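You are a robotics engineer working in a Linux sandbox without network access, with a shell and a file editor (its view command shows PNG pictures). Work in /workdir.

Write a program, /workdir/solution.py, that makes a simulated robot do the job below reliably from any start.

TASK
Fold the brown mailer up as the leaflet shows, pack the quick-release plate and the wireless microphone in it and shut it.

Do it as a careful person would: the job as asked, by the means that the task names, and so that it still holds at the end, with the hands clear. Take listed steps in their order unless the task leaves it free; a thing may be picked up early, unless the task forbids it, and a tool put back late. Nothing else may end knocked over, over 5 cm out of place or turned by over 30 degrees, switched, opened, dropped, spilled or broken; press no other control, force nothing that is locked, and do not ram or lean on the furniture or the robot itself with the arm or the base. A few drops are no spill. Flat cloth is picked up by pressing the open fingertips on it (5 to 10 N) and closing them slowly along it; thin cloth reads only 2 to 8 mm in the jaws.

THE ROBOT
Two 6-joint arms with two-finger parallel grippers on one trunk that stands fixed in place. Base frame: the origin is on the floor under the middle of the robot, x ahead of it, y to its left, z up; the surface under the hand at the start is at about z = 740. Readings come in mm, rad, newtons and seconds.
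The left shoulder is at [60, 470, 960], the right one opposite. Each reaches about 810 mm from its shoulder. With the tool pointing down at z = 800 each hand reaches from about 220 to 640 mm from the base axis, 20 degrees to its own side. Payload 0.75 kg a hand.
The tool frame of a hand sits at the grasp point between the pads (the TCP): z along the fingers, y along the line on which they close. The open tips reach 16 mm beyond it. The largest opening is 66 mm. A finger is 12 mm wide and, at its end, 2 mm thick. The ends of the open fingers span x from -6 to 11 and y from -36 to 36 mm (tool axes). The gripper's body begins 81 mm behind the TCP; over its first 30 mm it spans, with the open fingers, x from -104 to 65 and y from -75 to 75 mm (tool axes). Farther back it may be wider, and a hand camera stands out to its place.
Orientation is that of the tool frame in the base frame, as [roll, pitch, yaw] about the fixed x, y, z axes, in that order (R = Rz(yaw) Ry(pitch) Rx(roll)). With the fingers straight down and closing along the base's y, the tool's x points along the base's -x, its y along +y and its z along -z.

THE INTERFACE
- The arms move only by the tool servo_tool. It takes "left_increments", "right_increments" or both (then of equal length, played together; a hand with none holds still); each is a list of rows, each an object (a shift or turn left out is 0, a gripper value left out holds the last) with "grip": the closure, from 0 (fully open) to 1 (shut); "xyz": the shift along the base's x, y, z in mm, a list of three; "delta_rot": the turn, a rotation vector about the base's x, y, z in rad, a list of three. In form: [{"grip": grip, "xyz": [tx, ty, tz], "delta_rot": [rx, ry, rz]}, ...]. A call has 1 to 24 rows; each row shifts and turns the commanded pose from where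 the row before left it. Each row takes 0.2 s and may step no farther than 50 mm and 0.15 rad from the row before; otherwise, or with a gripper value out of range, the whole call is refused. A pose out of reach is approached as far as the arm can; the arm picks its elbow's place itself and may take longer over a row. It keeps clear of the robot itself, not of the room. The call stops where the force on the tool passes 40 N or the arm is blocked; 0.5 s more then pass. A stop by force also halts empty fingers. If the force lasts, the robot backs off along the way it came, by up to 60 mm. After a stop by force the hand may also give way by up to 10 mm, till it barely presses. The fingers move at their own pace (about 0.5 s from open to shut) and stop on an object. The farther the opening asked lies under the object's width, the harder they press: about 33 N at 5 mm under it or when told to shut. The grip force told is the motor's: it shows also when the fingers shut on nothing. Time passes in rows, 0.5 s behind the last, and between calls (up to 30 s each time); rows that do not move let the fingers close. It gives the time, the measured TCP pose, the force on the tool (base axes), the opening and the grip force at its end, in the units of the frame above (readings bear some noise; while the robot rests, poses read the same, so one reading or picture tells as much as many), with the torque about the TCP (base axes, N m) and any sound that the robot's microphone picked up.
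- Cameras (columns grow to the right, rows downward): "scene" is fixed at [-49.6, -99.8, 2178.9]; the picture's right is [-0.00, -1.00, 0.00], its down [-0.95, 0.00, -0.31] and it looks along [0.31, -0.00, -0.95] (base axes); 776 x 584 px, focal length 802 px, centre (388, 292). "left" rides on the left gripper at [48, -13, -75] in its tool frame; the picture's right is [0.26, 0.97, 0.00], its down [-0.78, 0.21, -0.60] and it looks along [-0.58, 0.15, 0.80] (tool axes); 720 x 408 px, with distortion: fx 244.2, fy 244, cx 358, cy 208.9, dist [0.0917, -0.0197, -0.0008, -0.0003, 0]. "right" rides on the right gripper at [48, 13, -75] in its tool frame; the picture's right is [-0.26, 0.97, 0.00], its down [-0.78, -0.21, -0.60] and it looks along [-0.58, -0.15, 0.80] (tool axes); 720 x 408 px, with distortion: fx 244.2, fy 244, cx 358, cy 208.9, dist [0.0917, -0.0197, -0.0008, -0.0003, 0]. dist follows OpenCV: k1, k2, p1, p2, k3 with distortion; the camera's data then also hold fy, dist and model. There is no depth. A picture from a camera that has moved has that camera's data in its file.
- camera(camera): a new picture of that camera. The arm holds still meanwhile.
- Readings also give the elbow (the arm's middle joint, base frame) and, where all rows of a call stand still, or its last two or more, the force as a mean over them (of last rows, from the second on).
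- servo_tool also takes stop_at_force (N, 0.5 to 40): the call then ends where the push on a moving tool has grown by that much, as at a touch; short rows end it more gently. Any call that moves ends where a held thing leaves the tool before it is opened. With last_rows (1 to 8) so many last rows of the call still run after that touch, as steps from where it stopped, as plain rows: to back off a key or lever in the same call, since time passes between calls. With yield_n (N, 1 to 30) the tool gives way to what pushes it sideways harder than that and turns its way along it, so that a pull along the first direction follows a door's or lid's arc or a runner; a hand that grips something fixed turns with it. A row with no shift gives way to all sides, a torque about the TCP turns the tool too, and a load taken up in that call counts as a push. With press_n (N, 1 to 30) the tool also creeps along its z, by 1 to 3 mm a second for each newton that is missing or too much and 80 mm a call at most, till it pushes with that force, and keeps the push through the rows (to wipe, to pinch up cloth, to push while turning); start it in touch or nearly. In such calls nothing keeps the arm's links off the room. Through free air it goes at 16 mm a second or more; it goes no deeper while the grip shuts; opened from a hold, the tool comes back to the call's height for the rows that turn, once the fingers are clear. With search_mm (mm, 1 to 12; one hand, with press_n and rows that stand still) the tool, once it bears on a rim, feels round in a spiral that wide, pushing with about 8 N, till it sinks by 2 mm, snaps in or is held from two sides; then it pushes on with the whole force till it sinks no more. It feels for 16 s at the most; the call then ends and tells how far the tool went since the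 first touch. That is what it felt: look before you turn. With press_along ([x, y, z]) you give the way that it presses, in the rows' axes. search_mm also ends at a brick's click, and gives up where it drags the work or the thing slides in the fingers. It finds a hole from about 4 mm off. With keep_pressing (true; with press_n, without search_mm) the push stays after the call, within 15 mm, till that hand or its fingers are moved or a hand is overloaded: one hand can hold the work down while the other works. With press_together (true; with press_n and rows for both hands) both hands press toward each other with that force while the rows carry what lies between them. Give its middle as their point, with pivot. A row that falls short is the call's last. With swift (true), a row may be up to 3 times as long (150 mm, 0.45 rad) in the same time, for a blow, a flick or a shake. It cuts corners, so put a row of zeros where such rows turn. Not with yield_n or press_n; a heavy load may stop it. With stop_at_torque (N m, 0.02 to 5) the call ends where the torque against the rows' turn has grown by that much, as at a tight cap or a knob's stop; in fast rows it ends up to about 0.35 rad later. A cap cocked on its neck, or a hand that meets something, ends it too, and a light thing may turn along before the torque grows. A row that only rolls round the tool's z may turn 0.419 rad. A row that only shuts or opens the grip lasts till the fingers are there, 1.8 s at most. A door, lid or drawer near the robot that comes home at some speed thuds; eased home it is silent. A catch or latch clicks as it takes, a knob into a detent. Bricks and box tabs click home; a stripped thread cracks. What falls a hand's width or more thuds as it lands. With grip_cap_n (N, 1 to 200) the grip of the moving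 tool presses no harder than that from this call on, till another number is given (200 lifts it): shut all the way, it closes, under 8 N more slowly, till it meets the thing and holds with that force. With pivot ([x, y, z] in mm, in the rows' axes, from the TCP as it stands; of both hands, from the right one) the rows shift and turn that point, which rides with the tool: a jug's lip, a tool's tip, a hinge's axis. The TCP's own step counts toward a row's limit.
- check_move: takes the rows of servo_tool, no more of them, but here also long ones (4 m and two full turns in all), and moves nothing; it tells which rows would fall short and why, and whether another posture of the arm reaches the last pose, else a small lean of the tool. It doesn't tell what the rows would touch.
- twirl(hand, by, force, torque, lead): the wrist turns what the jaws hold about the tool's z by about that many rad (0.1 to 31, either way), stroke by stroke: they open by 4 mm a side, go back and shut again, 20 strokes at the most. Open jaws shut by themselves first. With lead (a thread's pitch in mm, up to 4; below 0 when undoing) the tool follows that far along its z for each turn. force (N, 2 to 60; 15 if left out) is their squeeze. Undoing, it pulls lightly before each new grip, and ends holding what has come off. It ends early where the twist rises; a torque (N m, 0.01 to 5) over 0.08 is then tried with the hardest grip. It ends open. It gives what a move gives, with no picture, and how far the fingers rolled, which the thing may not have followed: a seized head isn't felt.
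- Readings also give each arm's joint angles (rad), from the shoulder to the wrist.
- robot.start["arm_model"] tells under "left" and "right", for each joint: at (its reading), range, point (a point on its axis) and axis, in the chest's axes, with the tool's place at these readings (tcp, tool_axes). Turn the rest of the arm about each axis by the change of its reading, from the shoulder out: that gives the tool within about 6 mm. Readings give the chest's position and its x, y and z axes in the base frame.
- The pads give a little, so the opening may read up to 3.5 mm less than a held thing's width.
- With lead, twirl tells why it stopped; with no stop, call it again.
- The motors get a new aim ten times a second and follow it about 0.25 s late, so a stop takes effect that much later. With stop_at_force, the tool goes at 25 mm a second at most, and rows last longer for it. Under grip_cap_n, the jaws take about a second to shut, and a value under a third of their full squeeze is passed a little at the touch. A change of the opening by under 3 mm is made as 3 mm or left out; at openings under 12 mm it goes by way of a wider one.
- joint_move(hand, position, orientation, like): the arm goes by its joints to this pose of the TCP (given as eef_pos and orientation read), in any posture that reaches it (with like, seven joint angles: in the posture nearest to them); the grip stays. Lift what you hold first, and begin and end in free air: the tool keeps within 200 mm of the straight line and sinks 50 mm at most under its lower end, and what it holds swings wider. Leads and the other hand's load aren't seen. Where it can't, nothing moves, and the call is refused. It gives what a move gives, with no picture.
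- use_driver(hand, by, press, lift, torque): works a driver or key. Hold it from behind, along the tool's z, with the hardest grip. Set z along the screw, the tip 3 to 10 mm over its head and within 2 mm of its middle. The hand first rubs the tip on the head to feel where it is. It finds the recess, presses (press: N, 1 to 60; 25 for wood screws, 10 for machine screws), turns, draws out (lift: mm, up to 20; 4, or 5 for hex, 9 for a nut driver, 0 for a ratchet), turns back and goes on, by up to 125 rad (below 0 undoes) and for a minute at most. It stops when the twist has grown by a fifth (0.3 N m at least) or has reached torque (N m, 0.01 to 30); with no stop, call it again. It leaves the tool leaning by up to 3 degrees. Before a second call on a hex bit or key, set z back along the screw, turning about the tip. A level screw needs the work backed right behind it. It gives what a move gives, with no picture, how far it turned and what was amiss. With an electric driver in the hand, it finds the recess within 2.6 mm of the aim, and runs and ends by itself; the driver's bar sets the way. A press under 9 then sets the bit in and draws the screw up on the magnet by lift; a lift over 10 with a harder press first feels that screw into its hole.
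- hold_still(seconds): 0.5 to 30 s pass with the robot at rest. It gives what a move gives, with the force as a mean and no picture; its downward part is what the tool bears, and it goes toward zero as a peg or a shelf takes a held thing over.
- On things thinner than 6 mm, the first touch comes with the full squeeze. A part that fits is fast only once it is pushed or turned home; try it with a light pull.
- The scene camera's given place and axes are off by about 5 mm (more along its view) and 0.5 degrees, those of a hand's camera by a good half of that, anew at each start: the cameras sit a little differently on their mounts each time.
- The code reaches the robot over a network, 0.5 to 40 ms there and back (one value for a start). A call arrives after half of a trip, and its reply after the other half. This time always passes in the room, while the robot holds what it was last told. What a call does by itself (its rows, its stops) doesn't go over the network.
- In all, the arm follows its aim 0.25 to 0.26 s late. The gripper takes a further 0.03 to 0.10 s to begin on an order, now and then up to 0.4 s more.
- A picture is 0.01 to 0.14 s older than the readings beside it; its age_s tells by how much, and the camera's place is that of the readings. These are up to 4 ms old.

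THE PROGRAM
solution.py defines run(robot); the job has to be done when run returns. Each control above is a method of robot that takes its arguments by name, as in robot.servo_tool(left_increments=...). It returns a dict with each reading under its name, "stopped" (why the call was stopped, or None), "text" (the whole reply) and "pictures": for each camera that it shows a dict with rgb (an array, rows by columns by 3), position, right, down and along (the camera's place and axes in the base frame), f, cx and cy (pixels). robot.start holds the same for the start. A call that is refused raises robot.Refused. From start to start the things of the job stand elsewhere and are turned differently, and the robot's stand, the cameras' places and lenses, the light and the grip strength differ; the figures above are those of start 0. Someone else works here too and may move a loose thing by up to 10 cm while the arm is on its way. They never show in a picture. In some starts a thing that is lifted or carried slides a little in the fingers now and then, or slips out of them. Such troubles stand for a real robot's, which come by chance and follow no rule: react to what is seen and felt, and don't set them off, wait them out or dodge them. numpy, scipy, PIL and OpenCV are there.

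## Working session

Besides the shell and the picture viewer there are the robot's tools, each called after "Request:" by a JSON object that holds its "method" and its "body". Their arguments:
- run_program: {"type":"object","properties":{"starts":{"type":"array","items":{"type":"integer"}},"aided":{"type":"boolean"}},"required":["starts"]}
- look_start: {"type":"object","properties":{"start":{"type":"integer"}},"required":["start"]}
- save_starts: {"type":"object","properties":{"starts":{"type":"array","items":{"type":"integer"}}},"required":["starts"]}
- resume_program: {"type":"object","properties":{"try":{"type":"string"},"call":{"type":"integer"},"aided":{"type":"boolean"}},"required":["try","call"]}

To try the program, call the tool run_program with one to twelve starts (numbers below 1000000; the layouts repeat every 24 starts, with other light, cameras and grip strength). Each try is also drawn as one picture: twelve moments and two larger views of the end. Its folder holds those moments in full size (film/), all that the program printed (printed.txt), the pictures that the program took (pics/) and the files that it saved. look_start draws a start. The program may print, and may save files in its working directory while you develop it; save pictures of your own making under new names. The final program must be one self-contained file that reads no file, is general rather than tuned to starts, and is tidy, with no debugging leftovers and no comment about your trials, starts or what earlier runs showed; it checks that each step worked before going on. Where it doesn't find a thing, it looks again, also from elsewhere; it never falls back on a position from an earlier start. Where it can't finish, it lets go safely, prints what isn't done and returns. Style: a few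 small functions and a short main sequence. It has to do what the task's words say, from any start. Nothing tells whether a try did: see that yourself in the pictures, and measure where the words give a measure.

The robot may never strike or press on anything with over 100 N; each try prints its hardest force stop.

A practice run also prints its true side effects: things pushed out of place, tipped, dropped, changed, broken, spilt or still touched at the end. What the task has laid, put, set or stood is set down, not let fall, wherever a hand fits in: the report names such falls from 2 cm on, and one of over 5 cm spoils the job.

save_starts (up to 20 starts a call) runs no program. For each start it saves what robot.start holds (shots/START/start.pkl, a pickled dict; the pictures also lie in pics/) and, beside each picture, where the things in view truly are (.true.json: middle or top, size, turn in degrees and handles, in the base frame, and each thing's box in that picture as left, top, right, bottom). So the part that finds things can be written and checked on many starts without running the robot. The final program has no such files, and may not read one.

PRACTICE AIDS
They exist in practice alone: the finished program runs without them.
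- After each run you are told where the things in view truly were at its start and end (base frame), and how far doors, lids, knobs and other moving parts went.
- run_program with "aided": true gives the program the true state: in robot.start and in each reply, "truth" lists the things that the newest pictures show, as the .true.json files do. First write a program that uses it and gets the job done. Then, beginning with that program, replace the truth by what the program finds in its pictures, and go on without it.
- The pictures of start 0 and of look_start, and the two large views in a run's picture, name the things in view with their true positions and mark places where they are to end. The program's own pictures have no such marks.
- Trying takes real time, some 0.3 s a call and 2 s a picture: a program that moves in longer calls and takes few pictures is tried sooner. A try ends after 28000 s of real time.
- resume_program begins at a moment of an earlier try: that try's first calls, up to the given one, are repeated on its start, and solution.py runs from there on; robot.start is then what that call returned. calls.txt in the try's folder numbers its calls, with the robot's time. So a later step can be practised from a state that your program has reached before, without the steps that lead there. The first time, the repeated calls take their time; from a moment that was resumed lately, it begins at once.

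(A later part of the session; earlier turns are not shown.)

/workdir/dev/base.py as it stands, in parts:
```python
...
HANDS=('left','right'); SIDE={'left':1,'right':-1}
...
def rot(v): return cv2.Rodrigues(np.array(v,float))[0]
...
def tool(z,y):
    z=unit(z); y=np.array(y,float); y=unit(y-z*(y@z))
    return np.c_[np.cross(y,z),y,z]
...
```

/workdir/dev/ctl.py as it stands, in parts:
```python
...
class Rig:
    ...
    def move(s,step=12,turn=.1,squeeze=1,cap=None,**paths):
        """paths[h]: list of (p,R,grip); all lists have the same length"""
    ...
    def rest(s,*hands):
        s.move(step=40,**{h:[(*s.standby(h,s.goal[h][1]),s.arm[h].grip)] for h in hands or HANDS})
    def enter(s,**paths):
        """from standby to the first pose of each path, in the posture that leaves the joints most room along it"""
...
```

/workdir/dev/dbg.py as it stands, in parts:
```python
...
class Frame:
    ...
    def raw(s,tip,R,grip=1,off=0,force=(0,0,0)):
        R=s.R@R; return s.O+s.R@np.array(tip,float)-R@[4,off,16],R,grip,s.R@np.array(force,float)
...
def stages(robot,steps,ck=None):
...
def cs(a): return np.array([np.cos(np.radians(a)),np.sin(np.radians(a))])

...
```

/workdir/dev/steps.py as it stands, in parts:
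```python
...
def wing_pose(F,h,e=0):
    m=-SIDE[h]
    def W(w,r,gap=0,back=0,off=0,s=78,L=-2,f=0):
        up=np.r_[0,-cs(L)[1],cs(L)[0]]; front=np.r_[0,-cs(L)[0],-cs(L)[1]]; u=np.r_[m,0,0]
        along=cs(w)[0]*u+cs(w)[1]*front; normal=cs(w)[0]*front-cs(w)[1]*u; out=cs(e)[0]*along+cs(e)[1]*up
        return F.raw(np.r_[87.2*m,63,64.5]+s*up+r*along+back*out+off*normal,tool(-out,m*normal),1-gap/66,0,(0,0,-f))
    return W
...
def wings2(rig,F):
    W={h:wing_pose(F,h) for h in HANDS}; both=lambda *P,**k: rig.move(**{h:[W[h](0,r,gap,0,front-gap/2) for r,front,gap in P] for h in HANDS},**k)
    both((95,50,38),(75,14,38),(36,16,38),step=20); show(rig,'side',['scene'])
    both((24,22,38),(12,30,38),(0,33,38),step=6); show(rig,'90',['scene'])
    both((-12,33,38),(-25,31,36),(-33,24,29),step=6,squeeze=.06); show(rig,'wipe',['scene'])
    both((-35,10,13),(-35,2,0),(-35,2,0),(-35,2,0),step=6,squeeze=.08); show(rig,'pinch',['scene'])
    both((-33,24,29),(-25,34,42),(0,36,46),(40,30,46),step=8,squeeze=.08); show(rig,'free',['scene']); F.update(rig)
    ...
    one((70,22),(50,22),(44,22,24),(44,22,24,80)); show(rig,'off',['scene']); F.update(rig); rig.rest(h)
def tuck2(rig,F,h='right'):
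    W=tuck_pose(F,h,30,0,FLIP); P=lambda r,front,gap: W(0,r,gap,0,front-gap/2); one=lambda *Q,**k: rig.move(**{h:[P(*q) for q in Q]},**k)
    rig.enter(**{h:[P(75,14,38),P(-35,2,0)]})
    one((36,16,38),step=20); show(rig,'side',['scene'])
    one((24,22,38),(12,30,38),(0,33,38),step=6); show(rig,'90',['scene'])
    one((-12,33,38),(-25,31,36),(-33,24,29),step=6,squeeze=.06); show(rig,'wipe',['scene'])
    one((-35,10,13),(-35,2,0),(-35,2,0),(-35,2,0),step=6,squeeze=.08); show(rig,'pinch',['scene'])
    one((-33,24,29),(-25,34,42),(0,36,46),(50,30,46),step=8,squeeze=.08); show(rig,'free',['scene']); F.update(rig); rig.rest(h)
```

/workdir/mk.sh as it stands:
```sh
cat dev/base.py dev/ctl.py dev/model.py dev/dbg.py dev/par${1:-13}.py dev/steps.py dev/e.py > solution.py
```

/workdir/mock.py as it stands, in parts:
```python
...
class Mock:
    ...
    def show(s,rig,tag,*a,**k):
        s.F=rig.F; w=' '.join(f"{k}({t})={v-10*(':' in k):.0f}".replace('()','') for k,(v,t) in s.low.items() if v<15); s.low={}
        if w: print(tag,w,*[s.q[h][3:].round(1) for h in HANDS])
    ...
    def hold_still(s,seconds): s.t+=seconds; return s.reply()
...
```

Request:
{"method": "resume_program", "body": {"try": "057_start13", "call": 179, "aided": true}}

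```text
start 13: the program ran to its end; ended at 420 s after 48 calls; force stops 0; side effects: none; picture: runs/058_start13/film.png
truly, at the start (base frame, mm): brown mailer middle [287.0, -17.0, 741.0], turned -85.0 degrees; quick-release plate middle [507.0, 217.0, 748.0], turned 1.0 degrees; brown mailer inside top [291.0, -17.0, 743.0], turned -85.0 degrees; wireless microphone middle [451.0, -298.0, 749.0], turned 132.0 degrees; brown mailer left back ear middle [367.0, 113.0, 741.0], turned to 0.0 degrees (shut 90.0, open 0.0); brown mailer left lid wing middle [461.0, 110.0, 741.0], turned to 0.0 degrees (shut 90.0, open 0.0); brown mailer left wall top middle [272.0, 147.0, 741.0], turned to 0.0 degrees (shut 90.0, open 0.0); brown mailer left inner wall middle [269.0, 181.0, 741.0], turned to 0.0 degrees (shut 90.0, open 0.0); brown mailer left outer wall middle [275.0, 112.0, 741.0], turned to 0.0 degrees (shut 90.0, open 0.0); brown mailer back wall middle [380.0, -9.0, 741.0], turned to -0.0 degrees (shut 90.0, open 0.0); brown mailer lid middle [470.0, 0.0, 741.0], turned to -0.0 degrees (shut 90.0, open 0.0); brown mailer left front ear middle [184.0, 97.0, 741.0], turned to -0.0 degrees (shut 90.0, open 0.0); brown mailer tuck flap middle [558.0, 7.0, 741.0], turned to -0.0 degrees (shut 90.0, open 0.0); brown mailer right inner wall middle [305.0, -215.0, 741.0], turned to 0.0 degrees (shut 90.0, open 0.0); brown mailer right wall top middle [302.0, -181.0, 741.0], turned to 0.0 degrees (shut 90.0, open 0.0); brown mailer right outer wall middle [298.0, -147.0, 741.0], turned to 0.0 degrees (shut 90.0, open 0.0)
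truly, at the end (base frame, mm): brown mailer middle [421.0, -16.0, 741.0], turned -80.0 degrees; quick-release plate middle [413.0, 20.0, 751.0], turned 98.0 degrees; brown mailer inside top [425.0, -15.0, 743.0], turned -80.0 degrees; wireless microphone middle [422.0, -52.0, 752.0], turned 100.0 degrees; brown mailer right lid wing middle [475.0, -93.0, 866.0], turned to 94.2 degrees (shut 90.0, open 0.0); brown mailer left lid wing middle [446.0, 75.0, 866.0], turned to 93.2 degrees (shut 90.0, open 0.0); brown mailer right wall top middle [437.0, -110.0, 805.0], turned to 79.8 degrees (shut 90.0, open 0.0); brown mailer left wall top middle [404.0, 78.0, 805.0], turned to 79.7 degrees (shut 90.0, open 0.0); brown mailer right outer wall middle [437.0, -113.0, 773.0], turned to 89.6 degrees (shut 90.0, open 0.0); brown mailer right inner wall middle [436.0, -106.0, 775.0], turned to 99.5 degrees (shut 90.0, open 0.0); brown mailer left outer wall middle [404.0, 81.0, 773.0], turned to 89.6 degrees (shut 90.0, open 0.0); brown mailer left inner wall middle [405.0, 74.0, 775.0], turned to 99.6 degrees (shut 90.0, open 0.0); brown mailer lid middle [484.0, -5.0, 864.0], turned to -1.4 degrees (shut 90.0, open 0.0); brown mailer tuck flap middle [468.0, -8.0, 946.0], turned to 41.7 degrees (shut 90.0, open 0.0); brown mailer back wall middle [481.0, -6.0, 773.0], turned to 89.6 degrees (shut 90.0, open 0.0); brown mailer front wall middle [360.0, -27.0, 773.0], turned to 89.6 degrees (shut 90.0, open 0.0)
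truly, parts that move: brown mailer left back ear turns from 90 (shut) to 0 (open) degrees: 0 at the start, 0 to 0 on the way, 0 at the end; brown mailer left lid wing turns from 90 (shut) to 0 (open) degrees: 0 at the start, -0.1 to 172 on the way, 93.2 at the end; brown mailer left wall top turns from 90 (shut) to 0 (open) degrees: 0 at the start, 0 to 79.9 on the way, 79.7 at the end; brown mailer left inner wall turns from 90 (shut) to 0 (open) degrees: 0 at the start, 0 to 100.5 on the way, 99.6 at the end; brown mailer left outer wall turns from 90 (shut) to 0 (open) degrees: 0 at the start, 0 to 89.7 on the way, 89.6 at the end; brown mailer back wall turns from 90 (shut) to 0 (open) degrees: -0 at the start, -0 to 91.2 on the way, 89.6 at the end; brown mailer lid turns from 90 (shut) to 0 (open) degrees: -0 at the start, -4.4 to 8.4 on the way, -1.4 at the end; brown mailer left front ear turns from 90 (shut) to 0 (open) degrees: -0 at the start, -0 to 89.6 on the way, 89.6 at the end
41.0] -90.0 0 | F90 B89 lo90 lt80 li100 ro90 rt80 ri100 L-1 | l[-2,0,-2]F[4,-2,-2] r[0,0,-2]F[-12,-8,1]
45 [420.0, -9.0, 742.0] -90.0 0 | F90 B90 lo90 lt80 li100 ro90 rt80 ri100 L6 T40 | l[-2,0,-2]F[3,-1,-2] r[-4,1,-1]F[7,8,1]w2
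90 [426.0, -11.0, 741.0] -90.0 0 | F90 B90 lo90 lt80 li100 ro90 rt80 ri100 L6 T86 | l[-2,0,-2]F[3,-1,-1] r[-1,0,-1]F[-7,-8,9]w2
off [426.0, -9.0, 741.0] -90.0 0 | F90 B90 lfe90 lo90 lt80 ro90 rt80 ri100 L2 T42 | l[-2,0,-2]F[3,-1,-2] r[-2,1,-4]F[10,6,-4]
## tuck call 191 t 361.4
IK right 11.9 [0.67 0.94 0.32 0.4  1.59 2.33]
side [426.0, -9.0, 741.0] -90.0 0 | F90 B90 lo90 lt80 li100 ro90 rt80 ri100 L3 T44 | l[-2,0,-1]F[2,-1,-1] r[-3,-1,0]F[22,16,4]
90 [426.0, -9.0, 741.0] -90.0 0 | F90 B91 lo90 lt80 li100 ro90 rt80 ri100 L8 T46 | l[-2,0,-1]F[2,-1,-2] r[1,-1,8]F[18,13,6]
wipe [426.0, -9.0, 742.0] -90.0 0 | F90 B91 lo90 lt80 li100 ro90 rt80 ri100 L6 T42 | l[-2,0,-1]F[2,-1,-2] r[8,2,33]F[-14,-14,17]
pinch [426.0, -9.0, 742.0] -90.0 0 | F90 B90 lo90 lt80 li100 ro90 rt80 ri100 L-4 T42 | l[-2,0,-1]F[2,-1,-2] r[8,2,35]F[-1,-4,18]
free [404.0, -5.0, 741.0] -95.0 0 | F90 B91 lo90 lt80 li100 ro90 rt80 ri100 L2 T42 | l[-2,0,-1]F[2,-1,-2] r[1,-1,-4]F[-21,-16,-6]
## tuck2 call 204 t 381.7
in [403.0, 24.0, 741.0] -94.0 0 | F90 B91 lo90 lt80 li100 ro90 rt80 ri100 L1 rw1 T42 | l[-1,0,-2]F[-12,6,6] r[-1,1,-2]F[-10,-5,5]
45 [404.0, -2.0, 742.0] -80.0 0 | F90 B90 lo90 lt80 li100 ro90 rt80 ri100 L-1 lw24 rw58 T42 | l[-8,-8,-3]F[5,-6,-9]w8 r[-1,2,-1]F[8,8,-8]w2
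88 [412.0, -24.0, 742.0] -79.0 0 | F90 B90 lt80 li100 ro90 rt80 ri100 L-1 lw70 rw101 T42 | l[-5,-5,-3]F[-5,10,5]w4 r[-1,1,-2]F[-2,-9,5]w2
off [413.0, -9.0, 741.0] -81.0 0 | F90 B90 lo90 lt80 li100 ro90 rt80 ri100 lw34 rw50 T42 | l[-1,-2,-1]F[6,-5,-10] r[1,0,-1]F[6,4,-9]
## wings call 217 t 403.8
side [413.0, -9.0, 741.0] -81.0 0 | F90 B90 lo90 lt80 li100 ro90 rt80 ri100 lw34 rw50 T42 | l[-2,-1,-3]F[-9,5,5] r[0,0,-3]F[-12,-5,4]
90 [412.0, -13.0, 741.0] -81.0 0 | F90 B90 lo90 lt80 li100 ro90 rt80 ri100 L1 lw74 rw93 T42 | l[1,2,-4]F[-10,9,4] r[3,-4,0]F[12,1,-6]
wipe [419.0, -16.0, 741.0] -80.0 0 | F90 B90 lo90 lt80 li100 ro90 rt80 ri100 L-2 lw132 rw145 T42 | l[0,1,-4]F[-9,9,6] r[2,-2,-3]F[-12,-9,5]
pinch [415.0, -16.0, 742.0] -80.0 0 | F90 B89 lo90 lt80 li100 rt80 ri100 L-2 lw172 rw172 T42 | l[0,1,-4]F[-11,9,7]w5 r[1,-1,-2]F[-7,-6,5]w8
free [421.0, -16.0, 741.0] -80.0 0 | F90 B90 lo90 lt80 li100 ro90 rt80 ri100 L-1 lw93 rw94 T42 | l[-1,0,-2]F[10,-4,-9] r[-1,-1,0]F[2,2,-5]
## wings2 call 227 t 419.5
```

```bash
cd /workdir
python3 - <<'E'
s=open('/workdir/dev/steps.py').read()
s=s[:s.index("def tuck2")]+'''def corner(F,h):
    m=-SIDE[h]
    def C(L,T,r,nod,gap=None,e=None,down=0,fore=0,out=2,u=10):
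        """front fingertip r along the tuck; without a gap the other fingertip lies on the lid"""
        up=lambda a: np.r_[0,-cs(a)[1],cs(a)[0]]
        H=np.r_[m*u,61.5,64.5]+119.8*up(L); P=H+r*up(L+T)+out*up(L+T-90)
        if gap is None: gap=(2-(P-H)@up(L-90))/cs(nod+90-L)[1]
        if e is None: e=np.interp(L,[0,30,60],[32,24,8])
        R=rot([np.radians(nod),0,0])@rot([0,m*np.radians(e),0])@tool([0,0,-1],[0,m,0])
        return F.raw(P,R,1-gap/66,-m*gap/2,(0,-fore,-down))
    return C
def shut(rig,F,h='right'):
    C=corner(F,h); one=lambda *Q,**k: rig.move(**{h:[C(*q) for q in Q]},**k)
    rig.enter(**{h:[C(0,42,46,0,50,40,out=22),C(0,170,35,0,6),C(60,110,30,20)]})
    one((0,42,44,0,50,36),(1,60,44,0,50),(1,90,42,0,48,None,3),step=6); show(rig,'90',['scene'])
    one((0,115,42,0,45,None,3),(0,135,41,0,35,None,3),(0,150,39,0,24),step=6,squeeze=.06); show(rig,'wipe',['scene'])
    one((0,165,36,0,12),(0,176,35,0,0),(0,176,35,0,0),(0,176,35,0,0),step=6,squeeze=.08); show(rig,'pinch',['scene'])
    one((3,160,35,0,None,None,6),(15,150,34,0,None,None,8,3),(30,135,33,5,None,None,6,2),(45,122,32,12,None,None,4),step=6,squeeze=.06); show(rig,'45',['scene'])
    one((56,116,31,18,None,None,3),(63,114,30,22,None,None,3),step=5,squeeze=.06); show(rig,'63',['scene'])
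    one((68,109,28,24,None,None,3),(72,105,26,26,None,None,3),step=5,squeeze=.06); show(rig,'72',['scene'])
    top=lambda L,nod,gap,f,lift=0: F.raw(np.r_[10,61.5-90*cs(L)[1],66.5+90*cs(L)[0]+lift],rot([np.radians(nod),0,0])@rot([0,np.radians(8),0])@tool([0,0,-1],[0,1,0]),1-gap/66,gap/2,(0,0,-f))
    rig.move(**{h:[top(74,10,50,3),top(82,0,50,4),top(90,0,50,5)]},step=5,squeeze=.06); show(rig,'home',['scene'])
    rig.move(**{h:[top(91,0,50,14)]*2},step=5); show(rig,'press',['scene'])
    rig.move(**{h:[top(90,0,50,0),top(90,0,50,0,100)]},step=10); show(rig,'off',['scene']); rig.rest(h)
    rig.r=rig.robot.hold_still(seconds=20); show(rig,'later',['scene'])
'''
open('/workdir/dev/steps.py','w').write(s)
E
cat > dev/e.py <<E
FLIP=-1
def aside(rig,F):
    rig.move(**{h:[wing_pose(F,h)(0,110,46,0,7)] for h in HANDS},step=25); rig.rest()
def run(robot): stages(robot,[aside,shut],'058_start13/wings2.pkl')
E
sh mk.sh; python3 mock.py | grep -v "update\|tip" | tail -20
```

```text
## aside call 229 t 3.4000000000000004
## shut call 242 t 49.900000000000006
time 50 calls 16
```

```bash
cd /workdir && ls
```

```text
L.pkl
S.pkl
crop.py
dev
geo.py
maps.py
mk.sh
mkpar.py
mock.py
pics
pt.py
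runs
shots
solution.py
start0
t1.py
t2.py
t3.py
t4.py
t5.py
t6.py
t7.py
t8.py
tr.py
v
```

```bash
cd /workdir && wc -l dev/*.py && cat dev/base.py dev/ctl.py
```

```text
   35 dev/base.py
   34 dev/cal.py
   16 dev/cam.py
  103 dev/ctl.py
   73 dev/dbg.py
    4 dev/e.py
   38 dev/e_back.py
   14 dev/e_front.py
   49 dev/fit.py
   23 dev/flat.py
   21 dev/kin.py
   26 dev/model.py
   51 dev/old_walls.py
    4 dev/par13.py
   20 dev/shape.py
  216 dev/steps.py
  727 total
import numpy as np, pickle, time, cv2
from scipy.spatial.transform import Rotation as Rot
HANDS=('left','right'); SIDE={'left':1,'right':-1}
def unit(v):
    v=np.array(v,float); return v/np.linalg.norm(v)
def rot(v): return cv2.Rodrigues(np.array(v,float))[0]
def rotvec(R): return Rot.from_matrix(R).as_rotvec()
def pose(r,h): return np.array(r[h+'_eef_pos']), Rot.from_euler('xyz',r[h+'_orientation']).as_matrix()
def joints(r,h): return np.array(r[h+'_joint angles'])[[0,1,3,4,5,6]]
def tool(z,y):
    z=unit(z); y=np.array(y,float); y=unit(y-z*(y@z))
    return np.c_[np.cross(y,z),y,z]
class Kin:
    def __init__(s,m,chest=np.array([0,0,960.])):
        k=[0,1,3,4,5,6]
        s.at=np.array(m['at'])[k]; s.ax=np.array(m['axis'])[k]; s.pt=np.array(m['point'])[k]+chest
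        s.ax/=np.linalg.norm(s.ax,axis=1)[:,None]
        s.rng=np.array(m['range'])[k]; s.tcp=np.array(m['tcp'])+chest
        s.R=Rot.from_matrix(np.array(m['tool_axes']).T).as_matrix()
    def fk(s,q):
        R=np.eye(3); t=np.zeros(3); P=[];A=[]
        for i in range(6):
            P.append(R@s.pt[i]+t); A.append(R@s.ax[i])
            Ri=rot(s.ax[i]*(q[i]-s.at[i]))
            t=R@(s.pt[i]-Ri@s.pt[i])+t; R=R@Ri
        return R@s.tcp+t,R@s.R,np.array(P),np.array(A)
    def ik(s,p,R,q):
        q=np.array(q,float)
        for _ in range(60):
            p0,R0,P,A=s.fk(q); e=np.r_[p-p0,200*rotvec(R@R0.T)]
            if np.abs(e).max()<.02: break
            J=np.r_[np.cross(A,p0-P).T,200*A.T]
            dq=np.linalg.solve(J.T@J+25*np.eye(6),J.T@e); dq*=min(1,.4/np.abs(dq).max())
            q=np.clip(q+dq,s.rng[:,0],s.rng[:,1])
        return q,np.abs(e).max()
def gravity(P,A,R):
    parts=[(.8,(P[1]+P[2])/2,1),(.35,(P[2]+P[3])/2,2),(.4,(P[3]+P[4])/2,3),(.1,(P[4]+P[5])/2,4),(.85,P[4]+R[:,2]*110-R[:,0]*15,5)]
    t=np.zeros(6)
    for m,c,j in parts:
        t[:j+1]+=np.einsum('ij,ij->i',A[:j+1],np.cross(c-P[:j+1],[0,0,-9.81e-3*m]))
    return t
class Arm:
    def __init__(s,h,start):
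        s.h=h; s.K=Kin(start['arm_model'][h]); s.par=np.zeros(15)
        s.cmd=pose(start,h); s.q=joints(start,h); s.way=np.zeros(6); s.grip=0.; s.force=np.zeros(3); s.bent=s.q
        s.mid=np.array([0,2.8,1.4,0,0,0]); s.half=np.array([3.7,2.6,3.2,3.5,5,3.5])
    def true(s,q):
        p,R,P,A=s.K.fk(q); g=gravity(P,A,R)
        p,R,P,A=s.K.fk(q+s.par[:6]+np.r_[0,s.par[6:10]*g[1:5],0])
        B=rot(np.r_[s.par[13:15],0]); return B@(p-P[1])+P[1]+s.par[10:13],B@R
    def solve(s,p,R,q):
        pn,Rn=p,R
        for _ in range(3):
            q,e=s.K.ik(pn,Rn,q); pt,Rt=s.true(q); p0,R0=s.K.fk(q)[:2]; pn=p0+p-pt; Rn=R@Rt.T@R0
        return s.K.ik(pn,Rn,q)
    def give(s,q,force):
        p,R,P,A=s.K.fk(q); return np.array([7,2.8,3.3,10,11,10])*(np.cross(A,p+12*R[:,2]-P)@force)/1e6
    def lead(s,q,way):
        p,R,P,A=s.K.fk(q); g=gravity(P,A,R); k=np.array([1,g[1],g[2],1,1,1])
        return (way*s.half-s.mid)*k/1000
    def room(s,path,q):
        least=.5
        for a,b in zip(path,path[1:]):
            for t in (.34,.67,1):
                q,e=s.K.ik(blend(a[0],b[0],t),rot(t*rotvec(b[1]@a[1].T))@a[1],q)
                least=min(least,abs(q[4])-.1,(q-s.K.rng[:,0]).min(),(s.K.rng[:,1]-q).min()-.01*e)
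                if e>1: return least-1
        return least
    def row(s,p,R,grip):
        d=p-s.cmd[0]; d*=min(1,49/(np.linalg.norm(d)+1e-9)); r=rotvec(R@s.cmd[1].T); r*=min(1,.149/(np.linalg.norm(r)+1e-9))
        s.cmd=(s.cmd[0]+d,rot(r)@s.cmd[1]); return dict(xyz=d.tolist(),delta_rot=r.tolist(),grip=grip)
class Rig:
    def __init__(s,robot):
        s.robot=robot; s.r=robot.start; s.arm={h:Arm(h,robot.start) for h in HANDS}; s.goal={}; s.log=[]
        for h in HANDS: s.goal[h]=s.now(h)
    def reading(s,h): return s.arm[h].K.ik(*pose(s.r,h),joints(s.r,h))[0]
    def now(s,h): return s.arm[h].true(s.reading(h))
    def jump(s,h,p,R,like=None):
        a=s.arm[h]; q,e=a.solve(np.array(p,float),R,a.q if like is None else like); pn,Rn=a.K.fk(q)[:2]
        s.r=s.robot.joint_move(hand=h,position=pn.tolist(),orientation=Rot.from_matrix(Rn).as_euler('xyz').tolist(),like=np.insert(q,2,0).tolist())
        a.way=np.sign(q-a.q); a.q=a.bent=q; a.force=np.zeros(3); a.cmd=(pn,Rn); s.goal[h]=(np.array(p,float),R)
    def move(s,step=12,turn=.1,squeeze=1,cap=None,**paths):
        """paths[h]: list of (p,R,grip); all lists have the same length"""
        warned=False; rows={h:[] for h in paths}; s.sent={h:[] for h in paths}
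        for k in range(len(next(iter(paths.values())))):
            n=1
            for h,w in paths.items():
                p0,R0=s.goal[h]; n=max(n,int(np.ceil(max(np.linalg.norm(w[k][0]-p0)/step,abs(w[k][2]-s.arm[h].grip)/squeeze,np.linalg.norm((w[k][3] if len(w[k])>3 else 0)-s.arm[h].force)/8,np.linalg.norm(rotvec(w[k][1]@R0.T))/turn))))
            for h,w in paths.items():
                a=s.arm[h]; p0,R0=s.goal[h]; p1,R1,g=w[k][:3]; f=w[k][3] if len(w[k])>3 else np.zeros(3); wv=rotvec(R1@R0.T)
                for t in np.arange(1,n+1)/n:
                    q,e=a.solve(p0+t*(p1-p0),rot(t*wv)@R0,a.q)
                    s.sent[h].append((p0+t*(p1-p0),rot(t*wv)@R0))
                    if (e>1 or abs(q[4])<.12) and not warned: warned=True; print('IK',h,round(e,1),q.round(2))
                    b=q+a.give(q,a.force+t*(f-a.force)); a.way=np.clip(a.way+(b-a.bent)/.002,-1,1); a.q=q; a.bent=b
                    rows[h].append((*a.K.fk(b+a.lead(q,a.way))[:2],float(a.grip+t*(g-a.grip))))
                s.goal[h]=(np.array(p1,float),R1); a.grip=g; a.force=f
        i=0; N=len(next(iter(rows.values())))
        while i<N:
            s.r=s.robot.servo_tool(**{h+'_increments':[s.arm[h].row(*w) for w in v[i:i+24]] for h,v in rows.items()},**({'grip_cap_n':cap} if cap else {}))
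            odd=[k for k in s.r if 'reach' in k]; why=s.r['stopped']; news(s.r)
            if why and 'left the tool' in why:
                print('slip',why[:40]); i+=int(why.split('row ')[1].split()[0].strip(':'))-1
                for h in rows: s.arm[h].cmd=pose(s.r,h)
            elif why or odd: print('STOP',why,[(k,s.r[k]) for k in odd]); raise SystemExit
            else: i+=24
    def fly(s,step=30,**goals):
        """straight line of the tool, with the wrist winding the way that its joints allow"""
        ends={}
        for h,g in goals.items():
            a=s.arm[h]; tries=[a.solve(g[0],g[1],np.r_[a.q[:3],0,1.2,roll]) for roll in (-2,0,2)]
            ends[h]=min(tries,key=lambda t:t[1]*10+np.abs(t[0]-a.q).sum()+40*max(0,abs(t[0][5])-2.7))[0]
        n=max(2,int(max(np.abs(ends[h]-s.arm[h].q).max() for h in goals)/.25)+1)
        s.move(step=step,turn=.145,**{h:[(blend(s.goal[h][0],g[0],t),s.arm[h].true(blend(s.arm[h].q,ends[h],t))[1],blend(s.arm[h].grip,g[2],t)) for t in np.arange(1,n)/n]+[g] for h,g in goals.items()})
    def standby(s,h,R): return np.array([340,340*SIDE[h],1090])+200*R[:,2],R
    def rest(s,*hands):
        s.move(step=40,**{h:[(*s.standby(h,s.goal[h][1]),s.arm[h].grip)] for h in hands or HANDS})
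    def enter(s,**paths):
        """from standby to the first pose of each path, in the posture that leaves the joints most room along it"""
        for h,path in paths.items():
            a=s.arm[h]; path=[s.standby(h,path[0][1])]+list(path); options=[]
            for bend in (1,-1):
                for roll in (-2,0,2):
                    for twist in (-1.5,1.5):
                        q,e=a.solve(*path[0],np.r_[a.q[:3],twist,bend,roll])
                        if e<1 and all(np.abs(q-o[1]).max()>.1 for o in options): options.append((a.room(path,q)-.02*np.abs(q-a.q).sum(),q))
            room,q=max(options,key=lambda o:o[0])
            if room<0: print('NO ROOM',h,round(room,2))
            s.swing(h,q)
        s.move(step=40,**{h:[path[0]] for h,path in paths.items()})
    def swing(s,h,q,parts=1):
        a=s.arm[h]; p,R=a.K.fk(q)[:2]
        try: s.r=s.robot.joint_move(hand=h,position=p.tolist(),orientation=Rot.from_matrix(R).as_euler('xyz').tolist(),like=np.insert(q,2,0).tolist())
        except s.robot.Refused as e:
            print('refused',str(e)[:150])
            if parts>4: raise
            s.swing(h,(a.q+q)/2,parts*2); s.swing(h,q,parts*2); return
        a.way=np.sign(q-a.q); a.q=a.bent=q; a.force=np.zeros(3); a.cmd=(p,R); s.goal[h]=a.true(q)
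```

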